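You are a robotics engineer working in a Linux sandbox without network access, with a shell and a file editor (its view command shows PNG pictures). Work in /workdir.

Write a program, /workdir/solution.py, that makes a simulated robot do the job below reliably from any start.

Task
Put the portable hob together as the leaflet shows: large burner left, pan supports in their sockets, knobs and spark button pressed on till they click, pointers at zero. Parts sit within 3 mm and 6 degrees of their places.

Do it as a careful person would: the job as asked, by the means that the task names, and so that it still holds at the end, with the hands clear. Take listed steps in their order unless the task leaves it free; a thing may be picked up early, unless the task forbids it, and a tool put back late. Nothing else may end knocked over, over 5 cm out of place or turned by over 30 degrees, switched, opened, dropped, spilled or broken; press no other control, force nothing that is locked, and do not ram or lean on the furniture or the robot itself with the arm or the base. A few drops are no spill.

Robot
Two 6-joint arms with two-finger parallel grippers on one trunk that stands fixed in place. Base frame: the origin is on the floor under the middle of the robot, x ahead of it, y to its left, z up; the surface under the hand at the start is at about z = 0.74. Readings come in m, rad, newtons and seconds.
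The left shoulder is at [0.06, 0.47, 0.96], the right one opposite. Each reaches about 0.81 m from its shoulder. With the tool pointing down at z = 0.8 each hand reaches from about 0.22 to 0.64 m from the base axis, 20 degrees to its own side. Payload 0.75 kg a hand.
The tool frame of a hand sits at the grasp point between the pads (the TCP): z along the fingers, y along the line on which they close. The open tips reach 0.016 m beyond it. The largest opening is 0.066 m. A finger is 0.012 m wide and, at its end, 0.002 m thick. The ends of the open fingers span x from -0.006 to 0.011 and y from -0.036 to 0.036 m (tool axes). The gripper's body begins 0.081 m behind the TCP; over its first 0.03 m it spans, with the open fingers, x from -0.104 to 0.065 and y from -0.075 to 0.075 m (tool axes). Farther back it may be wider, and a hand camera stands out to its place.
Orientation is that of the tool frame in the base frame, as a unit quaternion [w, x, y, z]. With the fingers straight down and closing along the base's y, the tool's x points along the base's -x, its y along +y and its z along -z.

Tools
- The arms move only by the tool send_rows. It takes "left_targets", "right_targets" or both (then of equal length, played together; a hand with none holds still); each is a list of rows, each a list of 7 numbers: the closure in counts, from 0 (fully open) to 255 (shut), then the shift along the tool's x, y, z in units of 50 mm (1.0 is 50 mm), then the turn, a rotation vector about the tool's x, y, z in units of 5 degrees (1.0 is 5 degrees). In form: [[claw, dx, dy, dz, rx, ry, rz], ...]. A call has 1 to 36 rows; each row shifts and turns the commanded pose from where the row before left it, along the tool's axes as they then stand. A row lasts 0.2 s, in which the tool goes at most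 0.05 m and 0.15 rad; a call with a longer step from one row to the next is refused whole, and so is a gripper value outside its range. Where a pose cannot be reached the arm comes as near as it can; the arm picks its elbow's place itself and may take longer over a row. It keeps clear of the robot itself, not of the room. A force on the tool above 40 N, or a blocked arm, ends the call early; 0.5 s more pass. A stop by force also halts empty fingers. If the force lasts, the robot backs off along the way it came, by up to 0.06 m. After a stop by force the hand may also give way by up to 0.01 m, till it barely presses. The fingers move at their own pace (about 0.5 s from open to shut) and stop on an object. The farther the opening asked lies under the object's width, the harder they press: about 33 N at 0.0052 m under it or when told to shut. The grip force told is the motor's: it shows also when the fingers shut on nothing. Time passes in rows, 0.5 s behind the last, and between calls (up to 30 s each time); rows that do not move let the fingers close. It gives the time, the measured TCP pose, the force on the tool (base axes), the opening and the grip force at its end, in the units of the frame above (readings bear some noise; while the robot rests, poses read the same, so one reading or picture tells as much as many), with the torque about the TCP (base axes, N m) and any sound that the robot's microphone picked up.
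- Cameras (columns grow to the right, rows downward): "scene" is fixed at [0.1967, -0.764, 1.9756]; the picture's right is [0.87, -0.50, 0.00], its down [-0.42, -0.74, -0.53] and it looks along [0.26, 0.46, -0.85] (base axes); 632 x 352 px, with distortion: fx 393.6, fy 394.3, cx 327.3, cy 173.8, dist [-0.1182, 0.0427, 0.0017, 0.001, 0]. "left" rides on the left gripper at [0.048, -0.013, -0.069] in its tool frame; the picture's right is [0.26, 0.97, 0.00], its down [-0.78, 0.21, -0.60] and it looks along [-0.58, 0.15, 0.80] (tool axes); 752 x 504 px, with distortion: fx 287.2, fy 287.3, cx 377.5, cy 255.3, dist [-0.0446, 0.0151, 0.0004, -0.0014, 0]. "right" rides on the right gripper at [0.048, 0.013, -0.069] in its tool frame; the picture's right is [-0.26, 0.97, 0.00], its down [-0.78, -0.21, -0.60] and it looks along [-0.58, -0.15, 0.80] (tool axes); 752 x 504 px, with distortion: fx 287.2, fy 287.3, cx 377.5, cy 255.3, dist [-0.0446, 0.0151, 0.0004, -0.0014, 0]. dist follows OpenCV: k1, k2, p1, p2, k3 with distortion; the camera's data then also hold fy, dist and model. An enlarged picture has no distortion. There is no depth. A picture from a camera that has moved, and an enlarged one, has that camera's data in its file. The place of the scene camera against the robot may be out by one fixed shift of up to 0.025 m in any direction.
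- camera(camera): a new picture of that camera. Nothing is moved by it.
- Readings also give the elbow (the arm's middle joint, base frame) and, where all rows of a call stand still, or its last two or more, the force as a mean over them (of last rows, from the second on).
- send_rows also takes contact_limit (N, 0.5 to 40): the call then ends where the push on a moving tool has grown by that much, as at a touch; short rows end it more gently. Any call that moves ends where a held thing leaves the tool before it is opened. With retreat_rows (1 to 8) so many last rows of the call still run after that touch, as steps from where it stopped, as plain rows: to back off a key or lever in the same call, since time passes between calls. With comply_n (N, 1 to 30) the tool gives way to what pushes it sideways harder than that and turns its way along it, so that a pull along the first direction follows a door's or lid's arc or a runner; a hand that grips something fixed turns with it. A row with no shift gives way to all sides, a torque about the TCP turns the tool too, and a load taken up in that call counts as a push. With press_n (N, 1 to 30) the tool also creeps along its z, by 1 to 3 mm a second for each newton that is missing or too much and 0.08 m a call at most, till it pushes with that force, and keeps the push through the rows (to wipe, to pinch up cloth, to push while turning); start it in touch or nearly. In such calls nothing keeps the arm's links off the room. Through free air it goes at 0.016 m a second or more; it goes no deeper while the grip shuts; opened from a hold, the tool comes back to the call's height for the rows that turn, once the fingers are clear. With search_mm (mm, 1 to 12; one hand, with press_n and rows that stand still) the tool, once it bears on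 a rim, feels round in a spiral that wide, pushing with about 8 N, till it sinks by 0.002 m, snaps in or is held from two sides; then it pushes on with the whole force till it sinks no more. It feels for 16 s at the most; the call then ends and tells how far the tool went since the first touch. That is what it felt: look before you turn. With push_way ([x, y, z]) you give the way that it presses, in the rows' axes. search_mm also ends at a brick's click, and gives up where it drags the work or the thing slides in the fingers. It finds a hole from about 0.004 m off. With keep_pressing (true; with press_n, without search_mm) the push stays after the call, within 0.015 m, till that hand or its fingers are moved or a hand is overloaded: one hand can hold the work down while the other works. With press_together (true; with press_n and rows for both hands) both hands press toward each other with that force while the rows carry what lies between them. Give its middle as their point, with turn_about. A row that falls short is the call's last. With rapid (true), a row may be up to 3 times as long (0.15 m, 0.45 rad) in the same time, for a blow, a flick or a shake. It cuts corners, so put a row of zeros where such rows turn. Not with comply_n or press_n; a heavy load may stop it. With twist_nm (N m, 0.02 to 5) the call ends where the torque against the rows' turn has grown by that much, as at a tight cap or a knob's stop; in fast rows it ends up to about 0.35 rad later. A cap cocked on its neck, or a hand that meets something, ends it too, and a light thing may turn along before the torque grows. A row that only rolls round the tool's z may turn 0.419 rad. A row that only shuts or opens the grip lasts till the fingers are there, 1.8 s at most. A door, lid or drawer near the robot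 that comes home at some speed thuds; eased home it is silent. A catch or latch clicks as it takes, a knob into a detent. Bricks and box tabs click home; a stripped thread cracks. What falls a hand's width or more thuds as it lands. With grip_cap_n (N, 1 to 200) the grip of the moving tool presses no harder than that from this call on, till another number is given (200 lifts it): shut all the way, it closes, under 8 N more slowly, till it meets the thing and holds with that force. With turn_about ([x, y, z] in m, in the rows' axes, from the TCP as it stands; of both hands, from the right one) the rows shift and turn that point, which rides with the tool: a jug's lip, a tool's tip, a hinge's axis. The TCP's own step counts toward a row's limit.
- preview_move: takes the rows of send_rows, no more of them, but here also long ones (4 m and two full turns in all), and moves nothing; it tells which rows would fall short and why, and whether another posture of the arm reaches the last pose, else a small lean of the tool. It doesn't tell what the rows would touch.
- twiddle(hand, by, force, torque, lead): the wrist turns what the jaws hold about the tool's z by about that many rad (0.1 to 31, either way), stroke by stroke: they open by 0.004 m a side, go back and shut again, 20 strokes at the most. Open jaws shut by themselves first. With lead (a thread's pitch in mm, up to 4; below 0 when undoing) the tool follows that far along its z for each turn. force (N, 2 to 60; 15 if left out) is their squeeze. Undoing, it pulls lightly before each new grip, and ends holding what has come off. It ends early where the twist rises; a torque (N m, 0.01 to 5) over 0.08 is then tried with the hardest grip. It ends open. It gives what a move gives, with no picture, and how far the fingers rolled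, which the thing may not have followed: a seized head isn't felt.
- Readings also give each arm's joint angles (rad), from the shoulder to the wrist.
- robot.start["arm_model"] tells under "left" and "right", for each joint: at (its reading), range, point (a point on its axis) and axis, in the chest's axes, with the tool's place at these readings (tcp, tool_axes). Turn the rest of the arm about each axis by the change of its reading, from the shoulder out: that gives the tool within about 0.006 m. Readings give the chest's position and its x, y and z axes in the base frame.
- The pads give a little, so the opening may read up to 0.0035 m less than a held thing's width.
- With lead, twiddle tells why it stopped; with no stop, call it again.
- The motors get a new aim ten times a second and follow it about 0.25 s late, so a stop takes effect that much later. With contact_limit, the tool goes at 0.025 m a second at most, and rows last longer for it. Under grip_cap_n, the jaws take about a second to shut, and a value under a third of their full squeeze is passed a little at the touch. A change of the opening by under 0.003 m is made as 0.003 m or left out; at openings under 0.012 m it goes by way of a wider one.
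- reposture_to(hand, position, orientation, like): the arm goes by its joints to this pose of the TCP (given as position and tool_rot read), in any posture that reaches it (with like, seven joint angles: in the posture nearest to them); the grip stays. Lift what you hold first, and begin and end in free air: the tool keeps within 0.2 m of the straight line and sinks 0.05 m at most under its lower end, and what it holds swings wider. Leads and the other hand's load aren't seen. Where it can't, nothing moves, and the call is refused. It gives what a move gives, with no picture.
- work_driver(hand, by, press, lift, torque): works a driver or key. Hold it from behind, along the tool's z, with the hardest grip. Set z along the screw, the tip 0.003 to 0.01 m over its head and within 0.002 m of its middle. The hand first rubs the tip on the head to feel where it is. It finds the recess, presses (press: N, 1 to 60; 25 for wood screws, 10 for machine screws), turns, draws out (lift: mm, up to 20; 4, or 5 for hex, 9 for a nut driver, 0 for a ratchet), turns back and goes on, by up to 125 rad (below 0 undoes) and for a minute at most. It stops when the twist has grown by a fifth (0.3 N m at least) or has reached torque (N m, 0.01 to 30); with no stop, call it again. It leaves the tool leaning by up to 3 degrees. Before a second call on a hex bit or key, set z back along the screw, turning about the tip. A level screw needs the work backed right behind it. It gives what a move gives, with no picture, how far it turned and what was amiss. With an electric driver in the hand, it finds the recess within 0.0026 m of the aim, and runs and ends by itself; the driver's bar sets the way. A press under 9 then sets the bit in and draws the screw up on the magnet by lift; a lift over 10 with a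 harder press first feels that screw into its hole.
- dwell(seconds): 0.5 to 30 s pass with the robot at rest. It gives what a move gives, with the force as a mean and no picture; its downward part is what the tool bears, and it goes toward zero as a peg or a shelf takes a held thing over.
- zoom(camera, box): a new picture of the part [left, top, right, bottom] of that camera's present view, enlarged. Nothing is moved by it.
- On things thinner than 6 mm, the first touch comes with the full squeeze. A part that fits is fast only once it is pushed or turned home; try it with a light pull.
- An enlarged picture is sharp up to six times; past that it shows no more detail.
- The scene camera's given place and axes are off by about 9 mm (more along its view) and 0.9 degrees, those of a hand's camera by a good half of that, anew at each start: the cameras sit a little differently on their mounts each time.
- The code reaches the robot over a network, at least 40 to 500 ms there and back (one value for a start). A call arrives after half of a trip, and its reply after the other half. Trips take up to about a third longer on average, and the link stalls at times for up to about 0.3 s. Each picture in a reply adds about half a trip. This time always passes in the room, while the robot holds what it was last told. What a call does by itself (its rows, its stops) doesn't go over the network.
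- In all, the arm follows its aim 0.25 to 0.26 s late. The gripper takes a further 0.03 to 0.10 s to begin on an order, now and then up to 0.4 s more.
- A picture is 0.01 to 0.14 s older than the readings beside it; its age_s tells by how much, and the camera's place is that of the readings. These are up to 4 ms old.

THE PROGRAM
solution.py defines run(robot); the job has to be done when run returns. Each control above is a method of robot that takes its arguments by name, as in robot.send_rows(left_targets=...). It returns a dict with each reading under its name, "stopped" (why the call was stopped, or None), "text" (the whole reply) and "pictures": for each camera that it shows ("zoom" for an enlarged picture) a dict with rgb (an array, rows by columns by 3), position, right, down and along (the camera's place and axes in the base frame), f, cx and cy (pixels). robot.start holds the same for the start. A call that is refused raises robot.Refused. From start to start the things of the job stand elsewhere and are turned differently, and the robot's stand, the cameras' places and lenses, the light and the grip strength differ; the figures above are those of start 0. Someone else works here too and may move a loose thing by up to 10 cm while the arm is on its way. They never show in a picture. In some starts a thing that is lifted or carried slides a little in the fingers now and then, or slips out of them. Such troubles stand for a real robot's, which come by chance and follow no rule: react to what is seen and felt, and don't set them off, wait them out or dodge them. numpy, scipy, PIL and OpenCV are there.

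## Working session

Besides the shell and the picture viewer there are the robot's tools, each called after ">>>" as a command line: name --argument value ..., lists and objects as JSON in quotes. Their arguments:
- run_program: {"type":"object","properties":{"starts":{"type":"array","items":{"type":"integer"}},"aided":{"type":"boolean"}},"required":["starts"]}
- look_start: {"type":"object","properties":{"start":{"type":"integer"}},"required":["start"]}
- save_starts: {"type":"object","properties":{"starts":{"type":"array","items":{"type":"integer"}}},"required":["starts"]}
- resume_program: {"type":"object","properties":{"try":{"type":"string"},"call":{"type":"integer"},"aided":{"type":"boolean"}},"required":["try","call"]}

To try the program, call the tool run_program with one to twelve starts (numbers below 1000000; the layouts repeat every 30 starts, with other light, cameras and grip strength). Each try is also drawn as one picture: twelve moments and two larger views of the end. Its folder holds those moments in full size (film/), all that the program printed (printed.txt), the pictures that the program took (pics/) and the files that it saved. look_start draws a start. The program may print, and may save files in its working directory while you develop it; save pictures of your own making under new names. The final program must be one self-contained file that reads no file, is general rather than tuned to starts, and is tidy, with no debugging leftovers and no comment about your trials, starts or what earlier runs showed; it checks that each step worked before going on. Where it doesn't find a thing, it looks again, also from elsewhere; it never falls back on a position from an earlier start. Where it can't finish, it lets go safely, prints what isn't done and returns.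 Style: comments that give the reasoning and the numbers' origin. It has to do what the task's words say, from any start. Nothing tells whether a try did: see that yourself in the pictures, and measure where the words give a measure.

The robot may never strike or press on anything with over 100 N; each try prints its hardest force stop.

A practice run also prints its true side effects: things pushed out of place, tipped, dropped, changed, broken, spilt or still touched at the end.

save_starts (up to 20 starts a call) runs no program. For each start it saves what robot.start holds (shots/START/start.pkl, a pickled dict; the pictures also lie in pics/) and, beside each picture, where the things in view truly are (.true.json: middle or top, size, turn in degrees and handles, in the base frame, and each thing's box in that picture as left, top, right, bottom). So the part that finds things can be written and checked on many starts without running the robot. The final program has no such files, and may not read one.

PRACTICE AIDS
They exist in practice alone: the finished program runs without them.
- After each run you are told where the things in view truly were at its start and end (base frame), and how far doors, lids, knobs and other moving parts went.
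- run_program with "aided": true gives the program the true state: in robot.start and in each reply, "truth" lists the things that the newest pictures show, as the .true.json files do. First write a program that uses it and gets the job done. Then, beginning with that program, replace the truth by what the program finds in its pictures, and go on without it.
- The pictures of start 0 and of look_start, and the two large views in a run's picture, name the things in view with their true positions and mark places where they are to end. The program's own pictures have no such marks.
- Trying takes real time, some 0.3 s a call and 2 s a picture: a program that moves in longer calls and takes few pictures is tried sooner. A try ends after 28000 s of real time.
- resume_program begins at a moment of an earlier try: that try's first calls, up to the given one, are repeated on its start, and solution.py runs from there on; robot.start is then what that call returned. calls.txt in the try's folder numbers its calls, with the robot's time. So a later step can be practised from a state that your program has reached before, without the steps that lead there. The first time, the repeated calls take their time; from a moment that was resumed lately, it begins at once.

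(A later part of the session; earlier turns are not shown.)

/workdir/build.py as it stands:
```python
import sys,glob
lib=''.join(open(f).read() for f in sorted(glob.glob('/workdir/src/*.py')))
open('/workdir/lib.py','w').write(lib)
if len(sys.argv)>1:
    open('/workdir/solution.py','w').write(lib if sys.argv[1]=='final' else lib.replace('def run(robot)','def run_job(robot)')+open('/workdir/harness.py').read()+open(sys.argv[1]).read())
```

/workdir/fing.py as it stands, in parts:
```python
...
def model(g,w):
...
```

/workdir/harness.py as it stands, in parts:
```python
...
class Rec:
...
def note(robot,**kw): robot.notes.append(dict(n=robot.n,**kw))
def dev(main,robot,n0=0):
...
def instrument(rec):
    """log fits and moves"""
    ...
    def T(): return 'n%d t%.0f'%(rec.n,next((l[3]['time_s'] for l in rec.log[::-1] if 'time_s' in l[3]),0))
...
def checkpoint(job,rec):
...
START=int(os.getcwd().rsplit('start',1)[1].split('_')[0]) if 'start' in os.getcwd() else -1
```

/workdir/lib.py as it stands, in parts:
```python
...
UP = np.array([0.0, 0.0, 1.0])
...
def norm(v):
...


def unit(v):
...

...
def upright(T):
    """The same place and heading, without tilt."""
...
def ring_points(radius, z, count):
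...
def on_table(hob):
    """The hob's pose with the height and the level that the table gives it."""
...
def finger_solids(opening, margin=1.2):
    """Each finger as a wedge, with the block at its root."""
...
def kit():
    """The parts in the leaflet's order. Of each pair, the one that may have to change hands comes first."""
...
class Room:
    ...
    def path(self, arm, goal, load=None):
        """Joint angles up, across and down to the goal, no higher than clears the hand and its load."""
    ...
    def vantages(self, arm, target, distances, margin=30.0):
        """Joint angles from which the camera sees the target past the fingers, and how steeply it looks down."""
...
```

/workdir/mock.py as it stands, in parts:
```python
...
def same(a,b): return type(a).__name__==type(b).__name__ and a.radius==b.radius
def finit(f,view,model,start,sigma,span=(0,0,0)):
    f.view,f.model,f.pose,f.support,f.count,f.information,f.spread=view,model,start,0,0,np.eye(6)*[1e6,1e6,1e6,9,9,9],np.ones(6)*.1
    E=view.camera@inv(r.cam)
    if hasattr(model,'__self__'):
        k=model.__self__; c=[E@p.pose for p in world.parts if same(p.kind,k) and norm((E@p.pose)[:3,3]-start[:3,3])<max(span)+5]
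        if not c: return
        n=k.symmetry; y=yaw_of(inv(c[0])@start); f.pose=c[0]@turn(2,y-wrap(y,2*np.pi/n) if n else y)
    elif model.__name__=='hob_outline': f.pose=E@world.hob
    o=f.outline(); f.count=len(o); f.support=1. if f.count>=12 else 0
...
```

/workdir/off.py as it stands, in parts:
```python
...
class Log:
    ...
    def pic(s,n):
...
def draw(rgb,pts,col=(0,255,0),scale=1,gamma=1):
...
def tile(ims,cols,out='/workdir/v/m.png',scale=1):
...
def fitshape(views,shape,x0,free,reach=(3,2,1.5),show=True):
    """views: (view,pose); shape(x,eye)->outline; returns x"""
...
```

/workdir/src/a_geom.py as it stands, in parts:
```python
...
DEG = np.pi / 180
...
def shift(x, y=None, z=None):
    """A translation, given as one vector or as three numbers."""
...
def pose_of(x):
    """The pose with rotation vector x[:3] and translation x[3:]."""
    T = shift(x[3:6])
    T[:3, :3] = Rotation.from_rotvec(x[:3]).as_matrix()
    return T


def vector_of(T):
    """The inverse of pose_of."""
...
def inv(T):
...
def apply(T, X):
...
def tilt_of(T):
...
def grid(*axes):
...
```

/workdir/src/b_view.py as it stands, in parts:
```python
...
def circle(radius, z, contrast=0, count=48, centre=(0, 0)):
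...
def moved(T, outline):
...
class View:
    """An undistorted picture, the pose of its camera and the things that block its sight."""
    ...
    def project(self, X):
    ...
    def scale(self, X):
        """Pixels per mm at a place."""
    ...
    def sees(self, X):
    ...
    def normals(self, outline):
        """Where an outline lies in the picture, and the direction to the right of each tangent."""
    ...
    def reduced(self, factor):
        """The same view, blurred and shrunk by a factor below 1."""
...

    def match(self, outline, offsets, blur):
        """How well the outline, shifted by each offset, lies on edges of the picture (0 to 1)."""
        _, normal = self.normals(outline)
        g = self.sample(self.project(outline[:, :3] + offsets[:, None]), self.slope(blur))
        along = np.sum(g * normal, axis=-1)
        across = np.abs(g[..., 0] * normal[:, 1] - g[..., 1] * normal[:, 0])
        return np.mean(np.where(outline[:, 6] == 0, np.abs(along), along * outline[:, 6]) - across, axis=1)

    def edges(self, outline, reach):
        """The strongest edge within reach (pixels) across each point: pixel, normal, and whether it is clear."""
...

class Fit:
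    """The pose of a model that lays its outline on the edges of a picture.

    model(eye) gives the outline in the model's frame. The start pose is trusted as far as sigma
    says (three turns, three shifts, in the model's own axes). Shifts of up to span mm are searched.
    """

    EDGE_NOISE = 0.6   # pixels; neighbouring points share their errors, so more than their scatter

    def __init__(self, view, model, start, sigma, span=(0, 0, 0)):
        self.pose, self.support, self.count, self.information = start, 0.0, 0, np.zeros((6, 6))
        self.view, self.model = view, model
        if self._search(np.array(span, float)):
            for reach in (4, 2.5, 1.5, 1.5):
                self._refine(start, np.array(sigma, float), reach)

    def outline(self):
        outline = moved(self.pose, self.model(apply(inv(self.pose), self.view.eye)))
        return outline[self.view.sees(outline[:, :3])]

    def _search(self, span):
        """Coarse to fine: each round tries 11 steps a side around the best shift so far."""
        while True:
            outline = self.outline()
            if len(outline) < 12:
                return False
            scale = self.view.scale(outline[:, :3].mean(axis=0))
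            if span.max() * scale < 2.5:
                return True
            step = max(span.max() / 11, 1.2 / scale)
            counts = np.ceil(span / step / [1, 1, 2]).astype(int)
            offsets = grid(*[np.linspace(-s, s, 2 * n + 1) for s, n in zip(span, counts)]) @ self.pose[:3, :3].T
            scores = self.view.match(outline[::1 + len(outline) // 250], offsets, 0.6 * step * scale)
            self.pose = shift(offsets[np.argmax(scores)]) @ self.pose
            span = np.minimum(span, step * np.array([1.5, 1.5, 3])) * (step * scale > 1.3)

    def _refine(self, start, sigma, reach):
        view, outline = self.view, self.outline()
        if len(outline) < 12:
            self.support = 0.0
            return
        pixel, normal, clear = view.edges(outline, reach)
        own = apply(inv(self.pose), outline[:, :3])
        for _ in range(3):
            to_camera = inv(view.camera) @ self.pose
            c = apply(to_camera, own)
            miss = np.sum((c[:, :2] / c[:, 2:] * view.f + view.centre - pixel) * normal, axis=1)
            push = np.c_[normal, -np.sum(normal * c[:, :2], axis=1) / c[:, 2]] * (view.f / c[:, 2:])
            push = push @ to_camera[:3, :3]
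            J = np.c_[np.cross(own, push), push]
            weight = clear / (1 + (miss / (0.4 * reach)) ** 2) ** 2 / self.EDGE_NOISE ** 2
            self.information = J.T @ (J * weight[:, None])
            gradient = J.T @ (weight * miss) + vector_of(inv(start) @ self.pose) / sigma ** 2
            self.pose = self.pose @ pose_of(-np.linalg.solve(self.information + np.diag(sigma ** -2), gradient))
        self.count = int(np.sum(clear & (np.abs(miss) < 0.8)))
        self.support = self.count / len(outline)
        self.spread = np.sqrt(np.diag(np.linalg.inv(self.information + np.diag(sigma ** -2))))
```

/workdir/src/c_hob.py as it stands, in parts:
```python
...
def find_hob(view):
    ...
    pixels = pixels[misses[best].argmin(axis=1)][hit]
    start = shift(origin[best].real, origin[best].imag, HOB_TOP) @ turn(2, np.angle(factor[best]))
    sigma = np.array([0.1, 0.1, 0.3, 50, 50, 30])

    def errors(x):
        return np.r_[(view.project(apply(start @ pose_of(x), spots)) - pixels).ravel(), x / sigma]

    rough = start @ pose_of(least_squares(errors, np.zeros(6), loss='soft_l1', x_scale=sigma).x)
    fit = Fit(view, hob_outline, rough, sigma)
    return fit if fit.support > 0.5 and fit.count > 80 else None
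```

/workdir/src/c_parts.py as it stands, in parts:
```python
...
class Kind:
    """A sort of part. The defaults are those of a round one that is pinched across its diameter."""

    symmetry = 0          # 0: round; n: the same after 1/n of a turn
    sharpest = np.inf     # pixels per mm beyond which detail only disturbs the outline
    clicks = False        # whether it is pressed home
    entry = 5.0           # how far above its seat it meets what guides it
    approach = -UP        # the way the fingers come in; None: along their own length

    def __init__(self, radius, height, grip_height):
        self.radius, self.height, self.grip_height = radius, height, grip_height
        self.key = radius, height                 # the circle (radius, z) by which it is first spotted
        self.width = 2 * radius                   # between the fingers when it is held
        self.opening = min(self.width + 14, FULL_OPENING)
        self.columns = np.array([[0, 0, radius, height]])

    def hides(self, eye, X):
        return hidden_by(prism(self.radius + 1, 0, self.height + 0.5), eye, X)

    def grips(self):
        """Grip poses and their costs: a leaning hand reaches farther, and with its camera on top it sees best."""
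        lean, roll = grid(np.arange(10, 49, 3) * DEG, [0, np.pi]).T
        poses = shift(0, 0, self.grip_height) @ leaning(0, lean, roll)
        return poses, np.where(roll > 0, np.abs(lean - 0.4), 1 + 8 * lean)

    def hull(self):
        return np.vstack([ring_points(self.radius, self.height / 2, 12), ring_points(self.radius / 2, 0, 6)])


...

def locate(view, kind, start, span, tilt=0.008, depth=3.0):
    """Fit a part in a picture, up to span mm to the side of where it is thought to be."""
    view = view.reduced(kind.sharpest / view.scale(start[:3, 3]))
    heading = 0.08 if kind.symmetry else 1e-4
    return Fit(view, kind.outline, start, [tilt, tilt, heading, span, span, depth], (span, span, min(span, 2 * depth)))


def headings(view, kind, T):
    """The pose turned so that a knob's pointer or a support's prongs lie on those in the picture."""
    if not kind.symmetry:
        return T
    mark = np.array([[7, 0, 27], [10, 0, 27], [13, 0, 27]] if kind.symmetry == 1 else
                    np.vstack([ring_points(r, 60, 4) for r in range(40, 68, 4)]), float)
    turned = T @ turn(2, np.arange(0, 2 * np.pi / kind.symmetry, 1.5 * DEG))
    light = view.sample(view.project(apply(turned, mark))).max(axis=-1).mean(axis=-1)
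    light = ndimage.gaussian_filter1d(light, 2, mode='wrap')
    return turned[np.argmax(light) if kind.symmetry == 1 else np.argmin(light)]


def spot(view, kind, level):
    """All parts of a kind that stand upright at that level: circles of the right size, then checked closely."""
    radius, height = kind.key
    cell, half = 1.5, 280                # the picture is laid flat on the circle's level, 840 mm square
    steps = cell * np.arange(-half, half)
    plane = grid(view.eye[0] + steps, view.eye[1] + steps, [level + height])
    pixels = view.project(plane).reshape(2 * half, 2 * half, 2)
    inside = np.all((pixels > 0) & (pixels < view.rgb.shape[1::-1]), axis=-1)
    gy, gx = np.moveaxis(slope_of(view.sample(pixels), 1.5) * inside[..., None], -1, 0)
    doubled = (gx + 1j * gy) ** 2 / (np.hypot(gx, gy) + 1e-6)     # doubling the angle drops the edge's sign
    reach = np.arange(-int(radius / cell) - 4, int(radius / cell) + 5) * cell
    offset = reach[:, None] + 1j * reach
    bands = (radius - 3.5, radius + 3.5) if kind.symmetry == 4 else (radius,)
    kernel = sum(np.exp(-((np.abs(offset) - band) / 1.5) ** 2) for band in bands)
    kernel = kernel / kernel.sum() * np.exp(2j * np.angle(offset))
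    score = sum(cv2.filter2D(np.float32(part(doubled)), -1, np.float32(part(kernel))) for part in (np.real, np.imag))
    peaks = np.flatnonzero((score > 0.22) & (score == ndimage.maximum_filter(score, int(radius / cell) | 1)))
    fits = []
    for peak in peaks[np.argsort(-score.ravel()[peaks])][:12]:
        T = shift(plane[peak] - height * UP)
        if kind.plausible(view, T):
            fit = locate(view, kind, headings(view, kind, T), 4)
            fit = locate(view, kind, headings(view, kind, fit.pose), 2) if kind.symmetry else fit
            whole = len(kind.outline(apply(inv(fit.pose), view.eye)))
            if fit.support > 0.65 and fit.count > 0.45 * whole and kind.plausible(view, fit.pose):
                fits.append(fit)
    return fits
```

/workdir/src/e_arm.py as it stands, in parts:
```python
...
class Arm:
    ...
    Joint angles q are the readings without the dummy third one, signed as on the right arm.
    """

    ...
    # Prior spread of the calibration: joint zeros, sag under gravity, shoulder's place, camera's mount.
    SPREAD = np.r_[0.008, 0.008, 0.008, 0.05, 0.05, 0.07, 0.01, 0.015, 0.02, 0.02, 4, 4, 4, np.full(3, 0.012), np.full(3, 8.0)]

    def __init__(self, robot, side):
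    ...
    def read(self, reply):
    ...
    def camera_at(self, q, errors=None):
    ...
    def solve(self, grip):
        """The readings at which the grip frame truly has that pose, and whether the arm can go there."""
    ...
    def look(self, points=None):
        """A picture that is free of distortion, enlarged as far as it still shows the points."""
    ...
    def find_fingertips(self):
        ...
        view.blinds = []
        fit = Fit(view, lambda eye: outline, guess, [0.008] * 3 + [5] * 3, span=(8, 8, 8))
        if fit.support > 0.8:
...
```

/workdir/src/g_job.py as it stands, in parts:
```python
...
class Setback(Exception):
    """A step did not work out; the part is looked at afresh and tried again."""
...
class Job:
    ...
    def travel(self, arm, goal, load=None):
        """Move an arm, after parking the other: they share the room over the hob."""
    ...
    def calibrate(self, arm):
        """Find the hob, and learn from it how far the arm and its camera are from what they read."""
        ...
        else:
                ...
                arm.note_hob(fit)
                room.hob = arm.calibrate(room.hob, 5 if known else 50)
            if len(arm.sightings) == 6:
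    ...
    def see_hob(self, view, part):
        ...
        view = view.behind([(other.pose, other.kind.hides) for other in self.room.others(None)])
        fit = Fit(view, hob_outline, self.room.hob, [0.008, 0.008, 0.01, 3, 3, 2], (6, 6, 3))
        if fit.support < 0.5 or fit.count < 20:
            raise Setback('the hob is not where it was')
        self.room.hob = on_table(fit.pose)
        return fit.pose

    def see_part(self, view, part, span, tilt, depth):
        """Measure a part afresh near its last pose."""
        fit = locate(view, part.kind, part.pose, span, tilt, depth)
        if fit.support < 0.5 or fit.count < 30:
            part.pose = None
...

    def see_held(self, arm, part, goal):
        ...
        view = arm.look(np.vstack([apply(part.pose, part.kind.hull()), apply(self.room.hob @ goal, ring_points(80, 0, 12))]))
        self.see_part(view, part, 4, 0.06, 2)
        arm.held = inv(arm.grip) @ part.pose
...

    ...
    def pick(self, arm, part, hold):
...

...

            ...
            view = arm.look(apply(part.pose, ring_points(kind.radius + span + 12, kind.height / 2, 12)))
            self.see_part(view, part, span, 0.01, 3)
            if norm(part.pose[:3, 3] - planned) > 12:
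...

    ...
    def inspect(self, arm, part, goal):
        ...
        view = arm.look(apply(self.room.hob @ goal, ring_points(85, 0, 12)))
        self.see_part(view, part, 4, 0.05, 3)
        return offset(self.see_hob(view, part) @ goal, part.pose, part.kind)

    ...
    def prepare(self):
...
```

View /workdir/v/m.png

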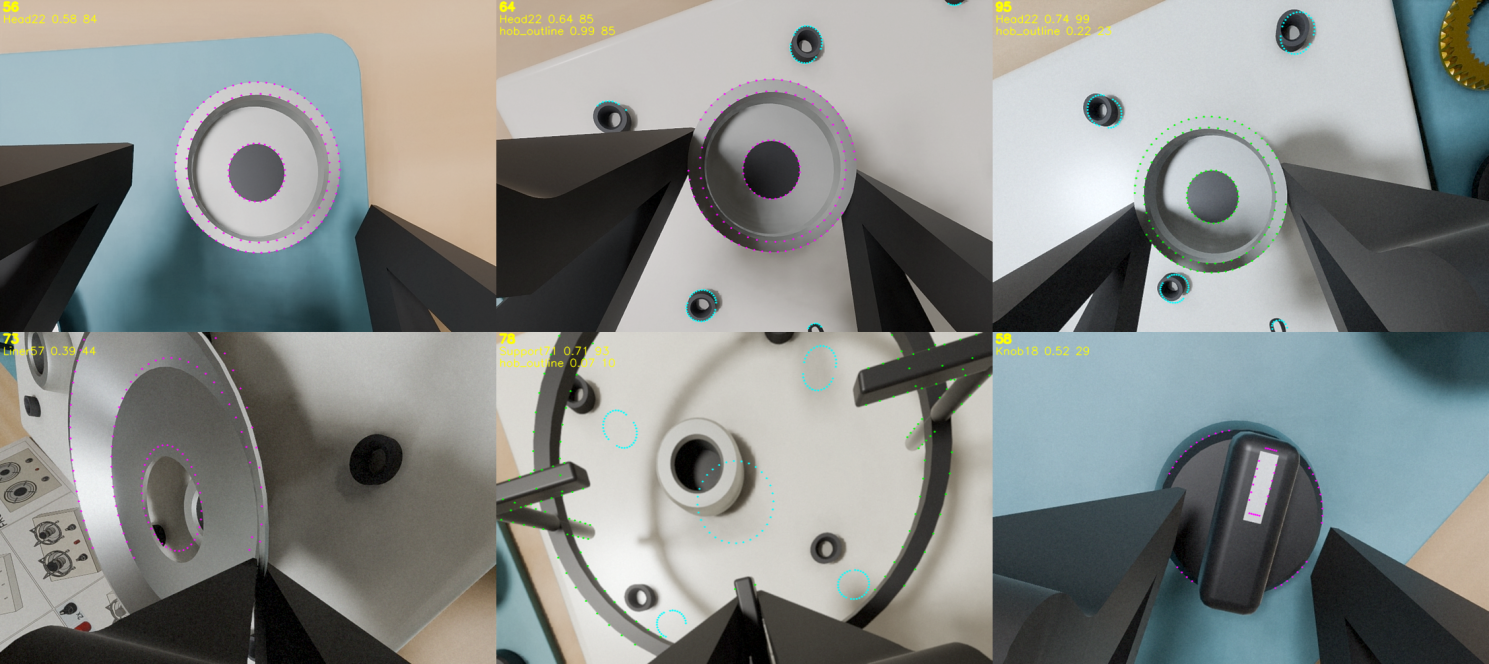

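```bash
cd /workdir && python - <<'E'
s=open('src/a_geom.py').read()
s=s.replace('''    T = shift(x[3:6])
    T[:3, :3] = Rotation.from_rotvec(x[:3]).as_matrix()''','''    T = shift(x[..., 3:])
    T[..., :3, :3] = Rotation.from_rotvec(x[..., :3]).as_matrix()''')
open('src/a_geom.py','w').write(s)
s=open('src/b_view.py').read()
s=s.replace('''    def match(self, outline, offsets, blur):
        """How well the outline, shifted by each offset, lies on edges of the picture (0 to 1)."""''','''    def match(self, outline, motions, blur):
        """How well the outline lies on edges of the picture (0 to 1) after each of the motions."""''')
s=s.replace("self.project(outline[:, :3] + offsets[:, None])","self.project(apply(motions, outline[:, :3]))")
a=s.index("class Fit:")
s=s[:a]+'''class Fit:
    """The pose of a model that lays its outline on the edges of a picture.

    model(eye) gives the outline in the model's frame. The start pose is trusted as far as sigma says
    (three turns and three shifts in the axes of the frame `about`, by default the model's own), and
    up to twice as far is searched. `support` is the share of the outline in sight that lies on edges.
    """

    EDGE_NOISE = 0.6   # pixels; neighbouring points share their errors, so more than their scatter

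    def __init__(self, view, model, start, sigma, about=None):
        self.view, self.model = view, model
        self.frame = first = start if about is None else about
        self.in_frame = inv(first) @ start
        self.support, self.count, self.information = 0.0, 0, np.zeros((6, 6))
        self._search(2 * np.array(sigma, float))
        for reach in (5, 3, 2, 2):
            self._refine(first, np.array(sigma, float), reach)

    @property
    def pose(self):
        return self.frame @ self.in_frame

    def outline(self):
        outline = moved(self.pose, self.model(apply(inv(self.pose), self.view.eye)))
        return outline[self.view.sees(outline[:, :3])]

    def _rates(self, own, normal):
        """How far points of the frame move across their edges, in pixels, with each turn and shift."""
        to_camera = inv(self.view.camera) @ self.frame
        c = apply(to_camera, own)
        push = np.c_[normal, -np.sum(normal * c[:, :2], axis=1) / c[:, 2]] * (self.view.f / c[:, 2:]) @ to_camera[:3, :3]
        return np.c_[np.cross(own, push), push]

    def _search(self, span):
        """Coarse to fine: each round tries a grid of up to 2500 poses, evenly spaced in the picture."""
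        for _ in range(6):
            outline = self.outline()
            outline = outline[::1 + len(outline) // 160]
            if len(outline) < 12:
                return
            rates = self._rates(apply(inv(self.frame), outline[:, :3]), self.view.normals(outline)[1])
            pixels = span * np.sqrt(np.mean(rates ** 2, axis=0))
            step = 1.5
            while np.prod(2 * np.round(pixels / step) + 1) > 2500:
                step *= 1.1
            counts = np.round(pixels / step).astype(int)
            frames = self.frame @ pose_of(grid(*[np.arange(-n, n + 1) * s / max(n, 1) for s, n in zip(span, counts)]))
            self.frame = frames[np.argmax(self.view.match(outline, frames @ inv(self.frame), 0.7 * step))]
            if step < 2:
                return
            span = span * np.minimum(1, 1.2 * step / np.maximum(pixels, 1e-9))

    def _refine(self, first, sigma, reach):
        view, outline = self.view, self.outline()
        if len(outline) < 12:
            self.support, self.count = 0.0, 0
            return
        pixel, normal, clear = view.edges(outline, reach)
        own = apply(inv(self.frame), outline[:, :3])
        for _ in range(3):
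            miss = np.sum((view.project(apply(self.frame, own)) - pixel) * normal, axis=1)
            J = self._rates(own, normal)
            weight = clear / (1 + (miss / (0.4 * reach)) ** 2) ** 2 / self.EDGE_NOISE ** 2
            self.information = J.T @ (J * weight[:, None])
            gradient = J.T @ (weight * miss) + vector_of(inv(first) @ self.frame) / sigma ** 2
            self.frame = self.frame @ pose_of(-np.linalg.solve(self.information + np.diag(sigma ** -2), gradient))
        self.count = int(np.sum(clear & (np.abs(miss) < 1.0)))
        self.support = self.count / len(outline)
'''
open('src/b_view.py','w').write(s)
s=open('src/c_parts.py').read()
a=s.index("def locate(");b=s.index("def headings(")
s=s[:a]+'''def locate(view, kind, start, aside, depth=3.0, tilt=0.008):
    """Fit a part that stands about upright; aside, depth and tilt say how well its pose is known."""
    view = view.reduced(kind.sharpest / view.scale(start[:3, 3]))
    return Fit(view, kind.outline, start, [tilt, tilt, 0.05 if kind.symmetry else 1e-4, aside, aside, depth])


def locate_held(view, kind, start, grip):
    """Fit a part in the fingers, where it turns most easily about the line on which they close."""
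    view = view.reduced(kind.sharpest / view.scale(start[:3, 3]))
    return Fit(view, kind.outline, start, [0.05, 0.06, 0.04, 1.5, 1.0, 1.5], about=grip)


'''+s[b:]
s=s.replace("headings(view, kind, T), 4)","headings(view, kind, T), 2.5)").replace("headings(view, kind, fit.pose), 2) if","headings(view, kind, fit.pose), 1.5) if")
s=s.replace("sharpest = np.inf     #","sharpest = 3.0        #")
open('src/c_parts.py','w').write(s)
s=open('src/e_arm.py').read()
s=s.replace("[0.008] * 3 + [5] * 3, span=(8, 8, 8))","[0.008] * 3 + [5] * 3)").replace("0.02, 0.02, 4, 4, 4,","0.02, 0.02, 8, 8, 4,")
open('src/e_arm.py','w').write(s)
s=open('src/c_hob.py').read()
s=s.replace("fit = Fit(view, hob_outline, rough, sigma)","fit = Fit(view, hob_outline, rough, sigma, search=False)")
open('src/c_hob.py','w').write(s)
s=open('src/b_view.py').read()
s=s.replace("sigma, about=None):","sigma, about=None, search=True):").replace("        self._search(2 * np.array(sigma, float))","        if search:\n            self._search(2 * np.array(sigma, float))")
open('src/b_view.py','w').write(s)
E
python build.py; cat >> off.py <<'E'
def getview(L,n):
    nt=[x for x in L.notes if x['n']==n and x['kind']=='look'][0]
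    v=View(L.pic(n),nt['camera'],[(nt['grip'],partial(hidden_by,s)) for s in finger_solids(nt['opening'])]); v.note=nt; v.n=n; return v
KINDS={type(p.kind).__name__+str(int(p.kind.radius)):p.kind for p in kit()}
def fitsof(runs,name,spot=False,minsup=0):
    for r in runs:
        for d in sorted(glob.glob('/workdir/runs/'+r+'*')):
            L=Log(d); last={}
            for nt in L.notes:
                if nt['kind']=='fit' and nt['name']==name and nt['spot']==spot and nt['support']>=minsup: last[nt['n'],tuple(np.round(nt['pose'][:2,3]/30)) if spot else 0]=nt
            for (n,_),nt in last.items():
                v=getview(L,n); v.tag=os.path.basename(d)[4:]+':%d'%n; yield v,nt
def show(v,fit,text='',crop=True):
    o=fit.outline(); u=v.project(o[:,:3]); rgb=v.rgb
    k=1
    if crop and len(u):
        c=(u.max(0)+u.min(0))/2; h=max(np.ptp(u,axis=0).max()*.62,20); k=190/h
        rgb=cv2.warpAffine(rgb,np.array([[k,0,190-k*c[0]],[0,k,190-k*c[1]]]),(380,380),flags=cv2.INTER_CUBIC); u=(u-c)*k+190
    im=draw(rgb,u,gamma=.7); cv2.putText(im,'%s %.2f %d %s'%(getattr(v,'tag',''),fit.support,fit.count,text),(4,16),0,.5,(255,255,0),1,cv2.LINE_AA); return im
E
cat > t2.py <<'E'
from off import *
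import time
ims=[]
for name in('Liner57','Head22','Support71','Knob18'):
    k=KINDS[name]; vs=[]
    for v,nt in fitsof(['013'],name):
        t=time.time(); held=v.note['held'] is not None
        f=locate_held(v,k,nt['start'],v.note['grip']) if held else locate(v,k,nt['start'],8)
        d=vector_of(inv(nt['start'])@f.pose); print(name,v.tag,held,'%.2f %d'%(f.support,f.count),d[:3]/DEG,d[3:],f.pose[2,3].round(1),'tilt %.1f'%(tilt_of(f.pose)/DEG),'t %.2f'%(time.time()-t)); vs.append((v,f.pose))
        if name!='Head22': ims.append(show(v,f))
    if name=='Head22':
        for r,z,c in((22,33,0),(18.5,33,0),(17,31,0),(16.5,27,0),(8,27,1)): fitshape(vs,lambda x,e:circle(x[0],x[1],c,60),[r,z],[0,1],(5,3,2))
    if name=='Liner57':
        for r,z,c in((57.5,14,0),(44.7,2,0),(19.6,2,0)): fitshape(vs,lambda x,e:circle(x[0],x[1],c,60),[r,z],[0,1],(4,3,2))
tile(ims,4)
E
python t2.py
```

```text
Liner57 start0:61 False 0.96 138 [-0.16 -0.02 -0.  ] [-0.41 -0.37 -1.4 ] 749.1 tilt 0.2 t 0.40
Liner57 start0:63 False 0.94 119 [-0.    0.09  0.  ] [-0.27  0.2  -0.43] 748.7 tilt 0.1 t 0.28
Liner57 start0:73 True 0.72 79 [1.47 1.88 2.73] [ 3.38 -0.96 -0.6 ] 831.9 tilt 2.9 t 0.58
[57.53 13.96] n 91 inl 0.87 med 0.17
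[44.66  1.97] n 120 inl 0.93 med 0.15
[19.65  2.05] n 176 inl 0.92 med 0.10
Head22 start1:56 False 0.83 120 [-0.02 -0.04 -0.  ] [1.54 0.78 2.48] 749.5 tilt 0.0 t 0.30
Head22 start1:58 False 0.88 126 [ 0.01  0.02 -0.  ] [-0.01 -0.13 -0.87] 748.8 tilt 0.2 t 0.25
Head22 start1:64 True 0.87 116 [ 2.01 -1.85  0.43] [-0.16  1.25 -1.09] 843.1 tilt 2.7 t 0.19
Head22 start1:66 True 0.80 107 [-1.26 -1.15 -0.1 ] [ 0.55 -0.67 -0.12] 808.9 tilt 1.3 t 0.17
Head22 start1:74 True 0.78 104 [-0.33 -0.11 -0.05] [ 0.05 -0.17 -0.11] 798.9 tilt 1.5 t 0.26
Head22 start1:77 False 0.96 138 [0.24 0.2  0.  ] [-0.88 -0.25 -1.58] 797.4 tilt 1.5 t 0.48
Head22 start1:81 False 0.78 112 [ 0.17  0.06 -0.  ] [ 7.67  3.26 -0.21] 797.3 tilt 0.5 t 0.30
Head22 start1:83 False 0.85 122 [ 0.1 -0.3  0. ] [ 0.4  -0.15 -0.39] 797.1 tilt 0.6 t 0.26
Head22 start1:95 True 0.86 115 [-3.03 -0.79 -0.4 ] [-0.01 -1.08  0.4 ] 834.0 tilt 3.2 t 0.19
[22.03 33.21] n 483 inl 0.88 med 0.25
[18.94 33.41] n 510 inl 0.89 med 0.31
[17.92 26.53] n 528 inl 0.77 med 0.41
[17.23 26.83] n 176 inl 0.31 med 1.54
[ 7.95 26.75] n 540 inl 1.00 med 0.17
Support71 start2:62 False 0.75 144 [-0.09 -0.4  -0.17] [ 0.13  0.57 -0.24] 745.7 tilt 0.4 t 0.59
Support71 start2:64 False 0.74 115 [-0.01 -0.08  0.07] [-0.03 -0.14 -0.01] 745.7 tilt 0.5 t 0.73
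Support71 start2:78 True 0.76 98 [-0.15 -0.33 -0.14] [ 1.13 -0.46  0.29] 822.3 tilt 0.9 t 0.62
Knob18 start4:56 False 0.76 50 [-0.17 -0.61  4.11] [-1.1  -0.87 -3.83] 741.3 tilt 0.6 t 0.18
Knob18 start4:58 False 0.84 47 [-0.01 -1.03  1.67] [-0.89 -0.49 -1.73] 741.2 tilt 1.9 t 0.12
```

View /workdir/v/m.png

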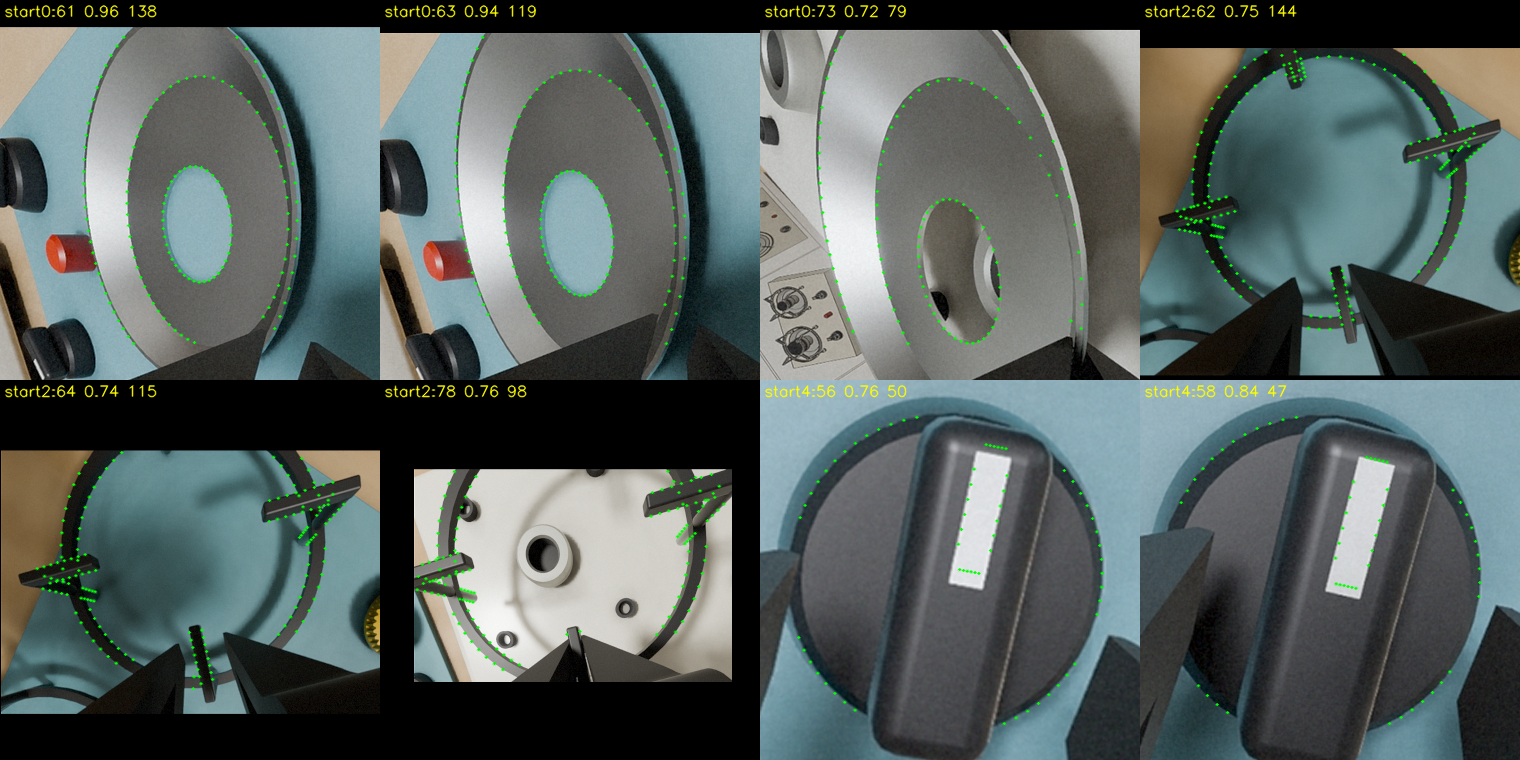

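```bash
cd /workdir && python - <<'E'
s=open('src/g_job.py').read()
s=s.replace("room.hob = arm.calibrate(room.hob, 5 if known else 50)","room.hob = arm.calibrate(room.hob, 0.01 if known else 50)")
s=s.replace('''        fit = Fit(view, hob_outline, self.room.hob, [0.008, 0.008, 0.01, 3, 3, 2], (6, 6, 3))
        if fit.support < 0.5 or fit.count < 20:
            raise Setback('the hob is not where it was')
        self.room.hob = on_table(fit.pose)
        return fit.pose
''','''        for aside in (3, 15):
            fit = Fit(view, hob_outline, self.room.hob, [0.006, 0.006, aside / 500, aside, aside, 1.5])
            if fit.support > 0.6 and fit.count > 20:
                self.room.hob = on_table(fit.pose)
                return fit.pose
        raise Setback('the hob is not where it was')
''')
s=s.replace('''    def see_part(self, view, part, span, tilt, depth):
        """Measure a part afresh near its last pose."""
        fit = locate(view, part.kind, part.pose, span, tilt, depth)
''','''    def accept(self, part, fit):
        """Take over a new measurement of a part."""
''')
s=s.replace("self.see_part(view, part, 4, 0.06, 2)","self.accept(part, locate_held(view, part.kind, part.pose, arm.grip))")
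s=s.replace("self.see_part(view, part, span, 0.01, 3)","self.accept(part, locate(view, kind, upright(part.pose), span / 2, 2))")
s=s.replace("self.see_part(view, part, 4, 0.05, 3)","self.accept(part, locate(view, part.kind, part.pose, 2, 2, 0.03))")
open('src/g_job.py','w').write(s)
s=open('mock.py').read()
s=s.replace("def finit(f,view,model,start,sigma,span=(0,0,0)):\n    f.view,f.model,f.pose,","del S.Fit.pose\ndef finit(f,view,model,start,sigma,about=None,search=True):\n    span=[2*max(sigma[3:])] if sigma is not None else [0]\n    f.view,f.model,f.pose,")
open('mock.py','w').write(s)
E
cat > x5.py <<'E'
def main(robot):
    instrument(robot); job=Job(robot); job.prepare(); checkpoint(job,robot)
    rng=np.random.default_rng(START)
    for i in ([2,3,10,11,12] if START%2 else [4,5,6,7,8]):
        part=job.room.parts[i]; arm=job.arms[START%2]; seen=[]
        if part.pose is None: continue
        for k in range(5):
            mid=part.pose[:3,3]+UP*part.kind.height/2
            q,_=job.room.vantages(arm,mid,[125,150] if i!=8 else [190,220],22)
            d=unit(arm.camera_at(q)[:,:3,3]-mid)
            nov=np.min([norm(d-s) for s in seen],0) if seen else d[:,2]
            j=np.argmax(nov-.12*norm(q-arm.q)); seen.append(d[j]); job.travel(arm,q[j])
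            v=arm.look(apply(part.pose,ring_points(part.kind.radius+22,part.kind.height/2,12))); locate(v,part.kind,part.pose,4)
def run(robot): dev(main,robot)
E
python build.py x5.py; python mock.py 7; python mock.py 8
```

```text
calls 106 cpu 40
start 7 time 259 calls 60 pics 44 not seated: ['right drip liner', 'left drip liner', 'small burner head', 'large burner head', 'large flame ring', 'small flame ring', 'large burner cap', 'small burner cap', 'left pan support', 'right pan support', 'right knob', 'spark button', 'left knob']
calls 105 cpu 32
start 8 time 253 calls 59 pics 44 not seated: ['right drip liner', 'left drip liner', 'small burner head', 'large burner head', 'large flame ring', 'small flame ring', 'large burner cap', 'small burner cap', 'left pan support', 'right pan support', 'right knob', 'spark button', 'left knob']
```

>>> run_program --starts '[6,7,8,9]'

```text
start 6: the program ran to its end; ended at 267 s after 102 calls; force stops 0; side effects: none; picture: runs/014_start6/film.png
truly, at the start (base frame, m): portable hob middle [0.558, -0.103, 0.776], turned -92.0 degrees; drip liner middle [0.468, 0.304, 0.755], turned -98.0 degrees; large burner head middle [0.565, 0.164, 0.765], turned -98.0 degrees; large flame ring middle [0.567, -0.358, 0.756], turned -90.0 degrees; large burner cap middle [0.479, -0.358, 0.754], turned -90.0 degrees; pan support middle [0.442, -0.482, 0.779], turned -90.0 degrees; drip liner middle [0.626, 0.282, 0.755], turned -98.0 degrees; small burner head middle [0.649, 0.153, 0.765], turned -98.0 degrees; small flame ring middle [0.402, -0.358, 0.756], turned -90.0 degrees; small burner cap middle [0.649, -0.358, 0.754], turned -90.0 degrees; pan support middle [0.612, -0.482, 0.779], turned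 -90.0 degrees; hob knob middle [0.49, 0.169, 0.761], turned -73.0 degrees; hob knob middle [0.395, 0.182, 0.761], turned -138.0 degrees; spark button middle [0.448, 0.216, 0.757], turned 172.0 degrees; drip liner board middle [0.541, 0.248, 0.752], turned -98.0 degrees
truly, at the end (base frame, m): portable hob middle [0.558, -0.103, 0.776], turned -92.0 degrees; drip liner middle [0.468, 0.304, 0.755], turned -98.0 degrees; large burner head middle [0.565, 0.164, 0.765], turned -98.0 degrees; large flame ring middle [0.567, -0.358, 0.756], turned -90.0 degrees; large burner cap middle [0.479, -0.358, 0.754], turned -90.0 degrees; pan support middle [0.442, -0.482, 0.779], turned -90.0 degrees; drip liner middle [0.626, 0.282, 0.755], turned -98.0 degrees; small burner head middle [0.649, 0.153, 0.765], turned -98.0 degrees; small flame ring middle [0.402, -0.358, 0.756], turned -90.0 degrees; small burner cap middle [0.649, -0.358, 0.754], turned -90.0 degrees; pan support middle [0.612, -0.482, 0.779], turned -90.0 degrees; hob knob middle [0.49, 0.169, 0.761], turned -73.0 degrees; hob knob middle [0.395, 0.182, 0.761], turned -138.0 degrees; spark button middle [0.448, 0.216, 0.757], turned 172.0 degrees; pan support board middle [0.527, -0.44, 0.744], turned -90.0 degrees; drip liner board middle [0.541, 0.248, 0.752], turned -98.0 degrees
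calls 102 cpu 44

start 7: the program ran to its end; ended at 268 s after 102 calls; force stops 0; side effects: none; picture: runs/014_start7/film.png
truly, at the start (base frame, m): portable hob middle [0.52, -0.106, 0.776], turned -88.0 degrees; drip liner middle [0.478, 0.318, 0.755], turned -91.0 degrees; large burner head middle [0.59, 0.191, 0.765], turned -91.0 degrees; large flame ring middle [0.553, -0.362, 0.756], turned -92.0 degrees; large burner cap middle [0.465, -0.359, 0.754], turned -92.0 degrees; pan support middle [0.424, -0.482, 0.779], turned -92.0 degrees; drip liner middle [0.638, 0.315, 0.755], turned -91.0 degrees; small burner head middle [0.675, 0.189, 0.765], turned -91.0 degrees; small flame ring middle [0.388, -0.356, 0.756], turned -92.0 degrees; small burner cap middle [0.635, -0.364, 0.754], turned -92.0 degrees; pan support middle [0.594, -0.487, 0.779], turned -92.0 degrees; hob knob middle [0.515, 0.187, 0.761], turned -66.0 degrees; hob knob middle [0.42, 0.189, 0.761], turned -131.0 degrees; spark button middle [0.469, 0.228, 0.757], turned 179.0 degrees; pan support board middle [0.51, -0.442, 0.744], turned -92.0 degrees; drip liner board middle [0.557, 0.271, 0.752], turned -91.0 degrees
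truly, at the end (base frame, m): portable hob middle [0.52, -0.106, 0.776], turned -88.0 degrees; drip liner middle [0.478, 0.318, 0.755], turned -91.0 degrees; large burner head middle [0.59, 0.191, 0.765], turned -91.0 degrees; large flame ring middle [0.553, -0.362, 0.756], turned -92.0 degrees; large burner cap middle [0.465, -0.359, 0.754], turned -92.0 degrees; pan support middle [0.424, -0.482, 0.779], turned -92.0 degrees; drip liner middle [0.638, 0.315, 0.755], turned -91.0 degrees; small burner head middle [0.675, 0.189, 0.765], turned -91.0 degrees; small flame ring middle [0.388, -0.356, 0.756], turned -92.0 degrees; small burner cap middle [0.635, -0.364, 0.754], turned -92.0 degrees; pan support middle [0.594, -0.487, 0.779], turned -92.0 degrees; hob knob middle [0.515, 0.187, 0.761], turned -66.0 degrees; hob knob middle [0.42, 0.189, 0.761], turned -131.0 degrees; spark button middle [0.469, 0.228, 0.757], turned 179.0 degrees; drip liner board middle [0.557, 0.271, 0.752], turned -91.0 degrees; pan support board middle [0.51, -0.442, 0.744], turned -92.0 degrees
calls 102 cpu 39

start 8: the program ran to its end; ended at 314 s after 104 calls; force stops 0; side effects: none; picture: runs/014_start8/film.png
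truly, at the start (base frame, m): portable hob middle [0.566, -0.105, 0.776], turned -90.0 degrees; drip liner middle [0.472, 0.287, 0.755], turned -91.0 degrees; large burner head middle [0.585, 0.16, 0.765], turned -91.0 degrees; large flame ring middle [0.544, -0.359, 0.756], turned -87.0 degrees; large burner cap middle [0.457, -0.363, 0.754], turned -87.0 degrees; pan support middle [0.425, -0.488, 0.779], turned -87.0 degrees; drip liner middle [0.632, 0.284, 0.755], turned -91.0 degrees; small burner head middle [0.67, 0.159, 0.765], turned -91.0 degrees; small flame ring middle [0.38, -0.366, 0.756], turned -87.0 degrees; small burner cap middle [0.626, -0.355, 0.754], turned -87.0 degrees; pan support middle [0.595, -0.481, 0.779], turned -87.0 degrees; hob knob middle [0.51, 0.156, 0.761], turned -66.0 degrees; hob knob middle [0.415, 0.158, 0.761], turned -131.0 degrees; spark button middle [0.463, 0.197, 0.757], turned 179.0 degrees; pan support board middle [0.508, -0.442, 0.744], turned -87.0 degrees; portable hob leaflet middle [0.835, -0.178, 0.873], turned -93.0 degrees
truly, at the end (base frame, m): portable hob middle [0.566, -0.105, 0.776], turned -90.0 degrees; drip liner middle [0.472, 0.287, 0.755], turned -91.0 degrees; large burner head middle [0.585, 0.16, 0.765], turned -91.0 degrees; large flame ring middle [0.544, -0.359, 0.756], turned -87.0 degrees; large burner cap middle [0.457, -0.363, 0.754], turned -87.0 degrees; pan support middle [0.425, -0.488, 0.779], turned -87.0 degrees; drip liner middle [0.632, 0.284, 0.755], turned -91.0 degrees; small burner head middle [0.67, 0.159, 0.765], turned -91.0 degrees; small flame ring middle [0.38, -0.366, 0.756], turned -87.0 degrees; small burner cap middle [0.626, -0.355, 0.754], turned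 -87.0 degrees; pan support middle [0.595, -0.481, 0.779], turned -87.0 degrees; hob knob middle [0.51, 0.156, 0.761], turned -66.0 degrees; hob knob middle [0.415, 0.158, 0.761], turned -131.0 degrees; spark button middle [0.463, 0.197, 0.757], turned 179.0 degrees; pan support board middle [0.508, -0.442, 0.744], turned -87.0 degrees; portable hob leaflet middle [0.835, -0.178, 0.873], turned -93.0 degrees
calls 104 cpu 50

start 9: the program ran to its end; ended at 316 s after 102 calls; force stops 0; side effects: none; picture: runs/014_start9/film.png
truly, at the start (base frame, m): portable hob middle [0.572, -0.111, 0.776], turned -89.0 degrees; drip liner middle [0.454, 0.282, 0.755], turned -87.0 degrees; large burner head middle [0.576, 0.164, 0.765], turned -87.0 degrees; large flame ring middle [0.567, -0.358, 0.756], turned -90.0 degrees; large burner cap middle [0.479, -0.358, 0.754], turned -90.0 degrees; pan support middle [0.442, -0.482, 0.779], turned -90.0 degrees; drip liner middle [0.614, 0.291, 0.755], turned -87.0 degrees; small burner head middle [0.661, 0.169, 0.765], turned -87.0 degrees; small flame ring middle [0.402, -0.358, 0.756], turned -90.0 degrees; small burner cap middle [0.649, -0.358, 0.754], turned -90.0 degrees; pan support middle [0.612, -0.482, 0.779], turned -90.0 degrees; hob knob middle [0.501, 0.155, 0.761], turned -62.0 degrees; hob knob middle [0.407, 0.149, 0.761], turned -127.0 degrees; spark button middle [0.452, 0.192, 0.757], turned -177.0 degrees; drip liner board middle [0.537, 0.242, 0.752], turned -87.0 degrees; pan support board middle [0.527, -0.44, 0.744], turned -90.0 degrees
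truly, at the end (base frame, m): portable hob middle [0.572, -0.111, 0.776], turned -89.0 degrees; drip liner middle [0.454, 0.282, 0.755], turned -87.0 degrees; large burner head middle [0.576, 0.164, 0.765], turned -87.0 degrees; large flame ring middle [0.567, -0.358, 0.756], turned -90.0 degrees; large burner cap middle [0.479, -0.358, 0.754], turned -90.0 degrees; pan support middle [0.442, -0.482, 0.779], turned -90.0 degrees; drip liner middle [0.614, 0.291, 0.755], turned -87.0 degrees; small burner head middle [0.661, 0.169, 0.765], turned -87.0 degrees; small flame ring middle [0.402, -0.358, 0.756], turned -90.0 degrees; small burner cap middle [0.649, -0.358, 0.754], turned -90.0 degrees; pan support middle [0.612, -0.482, 0.779], turned -90.0 degrees; hob knob middle [0.501, 0.155, 0.761], turned -62.0 degrees; hob knob middle [0.407, 0.149, 0.761], turned -127.0 degrees; spark button middle [0.452, 0.192, 0.757], turned -177.0 degrees; drip liner board middle [0.537, 0.242, 0.752], turned -87.0 degrees; pan support board middle [0.527, -0.44, 0.744], turned -90.0 degrees
calls 102 cpu 44
```

```bash
cd /workdir; grep -hE "CAL|play" runs/014_start*/log.txt | cut -c1-230; grep -c stock runs/014_start*/log.txt; cat > t2.py <<'E'
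from off import *
import sys
ims=[]
for name in sys.argv[3:]:
    k=KINDS[name]; out=[]
    for i,(v,nt) in enumerate(fitsof(['014'],name)):
        f=locate(v,k,nt['start'],4); out.append('%.2f/%.1f'%(f.support,f.pose[2,3]))
        if i%int(sys.argv[1])==int(sys.argv[2]): ims.append(show(v,f))
    print(name,*out)
tile(ims,5,scale=.85)
E
python t2.py 2 0 Knob18 Button9
```

```text
n23 t58 play [ 1.35 13.8   5.65  1.75  4.    2.  ] lag [-0.29 22.26  0.8  -4.34  6.42  2.63]
n23 t58 CAL right [-0.    0.04 -0.13  0.91 -0.73  1.82 -0.1  -0.38  0.35  0.05] [ 0.   -0.01 -1.6 ] [0.17 0.02 0.1 ] [-2.26  2.36  9.12] [   0.      0.     -0.02  586.25 -100.25  797.  ]
n43 t107 play [ 1.1  14.05  6.15  1.    1.67  3.25] lag [-0.05 24.28  6.38  5.59  2.85  0.7 ]
n43 t107 CAL left [ 0.49 -0.22 -0.15 -1.69  1.07 -1.33  0.01 -0.41  0.4  -0.12] [ 3.17  5.47 -0.05] [0.41 0.23 0.12] [-0.3  -5.07 -9.8 ] [   0.      0.     -0.02  586.25 -100.25  797.  ]
n23 t58 play [ 1.   14.55  3.9   0.83  8.25  2.5 ] lag [-1.   16.16 19.01 -0.57 -6.79 -8.73]
n23 t58 CAL right [-0.    0.01 -0.14 -2.21  0.61  1.21  0.   -0.39  0.86  0.66] [ 0.01  0.   -2.33] [0.35 0.14 0.15] [-0.01  3.32  2.29] [   0.      0.      0.03  550.26 -112.55  797.  ]
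n43 t110 play [ 1.35 15.55  5.9   0.83  3.75  5.  ] lag [-0.08 19.24 13.28 -2.09 -0.44 -2.7 ]
n43 t110 CAL left [ 0.66 -0.18 -0.02 -3.57 -0.49 -1.77  0.48 -0.48 -0.87  0.08] [6.14 0.8  1.84] [-0.   -0.11 -0.18] [ 4.53 -0.36 -8.92] [   0.      0.      0.03  550.26 -112.55  797.  ]
n22 t65 play [ 1.   13.8   6.15  1.25  5.    2.25] lag [-4.17 12.08 11.94 -1.94  5.85 -3.04]
n22 t65 CAL right [-0.   -0.08  0.46 -3.31 -1.25 -2.85  0.05 -0.32  0.7   0.16] [-0.   -0.01 -0.02] [0.33 0.65 0.33] [ 4.4  -3.8   7.28] [   0.      0.     -0.01  599.83 -116.53  797.  ]
n42 t120 play [ 1.6  18.8   2.33  0.83  4.5   4.  ] lag [-1.18 21.42 16.08 -3.99  0.91 -1.29]
n42 t120 CAL left [ 0.05  0.03 -0.24 -1.24  2.91  1.26  0.53 -0.41 -0.85  0.51] [20.94 -4.87  0.47] [-0.1   0.7   0.56] [ 0.2  -1.93  3.31] [   0.      0.     -0.01  599.83 -116.53  797.  ]
n22 t61 play [ 1.   12.05 10.65  2.    1.67  2.25] lag [ 0.4  16.49 14.03  2.45 -2.29  1.67]
n22 t61 CAL right [ 0.   -0.27 -0.14 -1.27 -0.91  2.87  0.2   1.02  0.53 -0.47] [-0.01  0.   -0.38] [0.03 0.12 0.16] [3.93 6.72 4.55] [   0.      0.      0.01  602.74 -116.05  797.  ]
n42 t121 play [ 1.   16.3   2.33  5.    5.75  0.83] lag [ 0.5  30.59 -9.3   7.65  5.8  -8.28]
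n42 t121 CAL left [-1.43  0.26  0.3   3.76 -0.16 -2.54 -0.32  0.42 -0.53 -0.52] [ 9.75 -5.29  0.73] [0.18 0.19 0.07] [-2.25  3.37 -0.85] [   0.      0.      0.01  602.74 -116.05  797.  ]
runs/014_start6/log.txt:3
runs/014_start7/log.txt:3
runs/014_start8/log.txt:4
runs/014_start9/log.txt:4
Knob18 0.84/740.5 0.66/746.0 0.48/745.1 0.59/744.6 0.48/743.6 0.79/740.3 0.64/746.7 0.74/747.3 0.66/747.2 0.54/746.3 0.74/737.6 0.67/745.2 0.41/750.4 0.66/743.8 0.54/747.3 0.76/739.8 0.82/746.1 0.61/751.3 0.67/745.9 0.48/743.4
Button9 0.77/746.5 0.90/749.2 1.00/748.1 0.94/748.1 0.96/748.0 1.00/746.8 0.92/747.2 0.98/746.9 1.00/745.5 0.92/746.8
```

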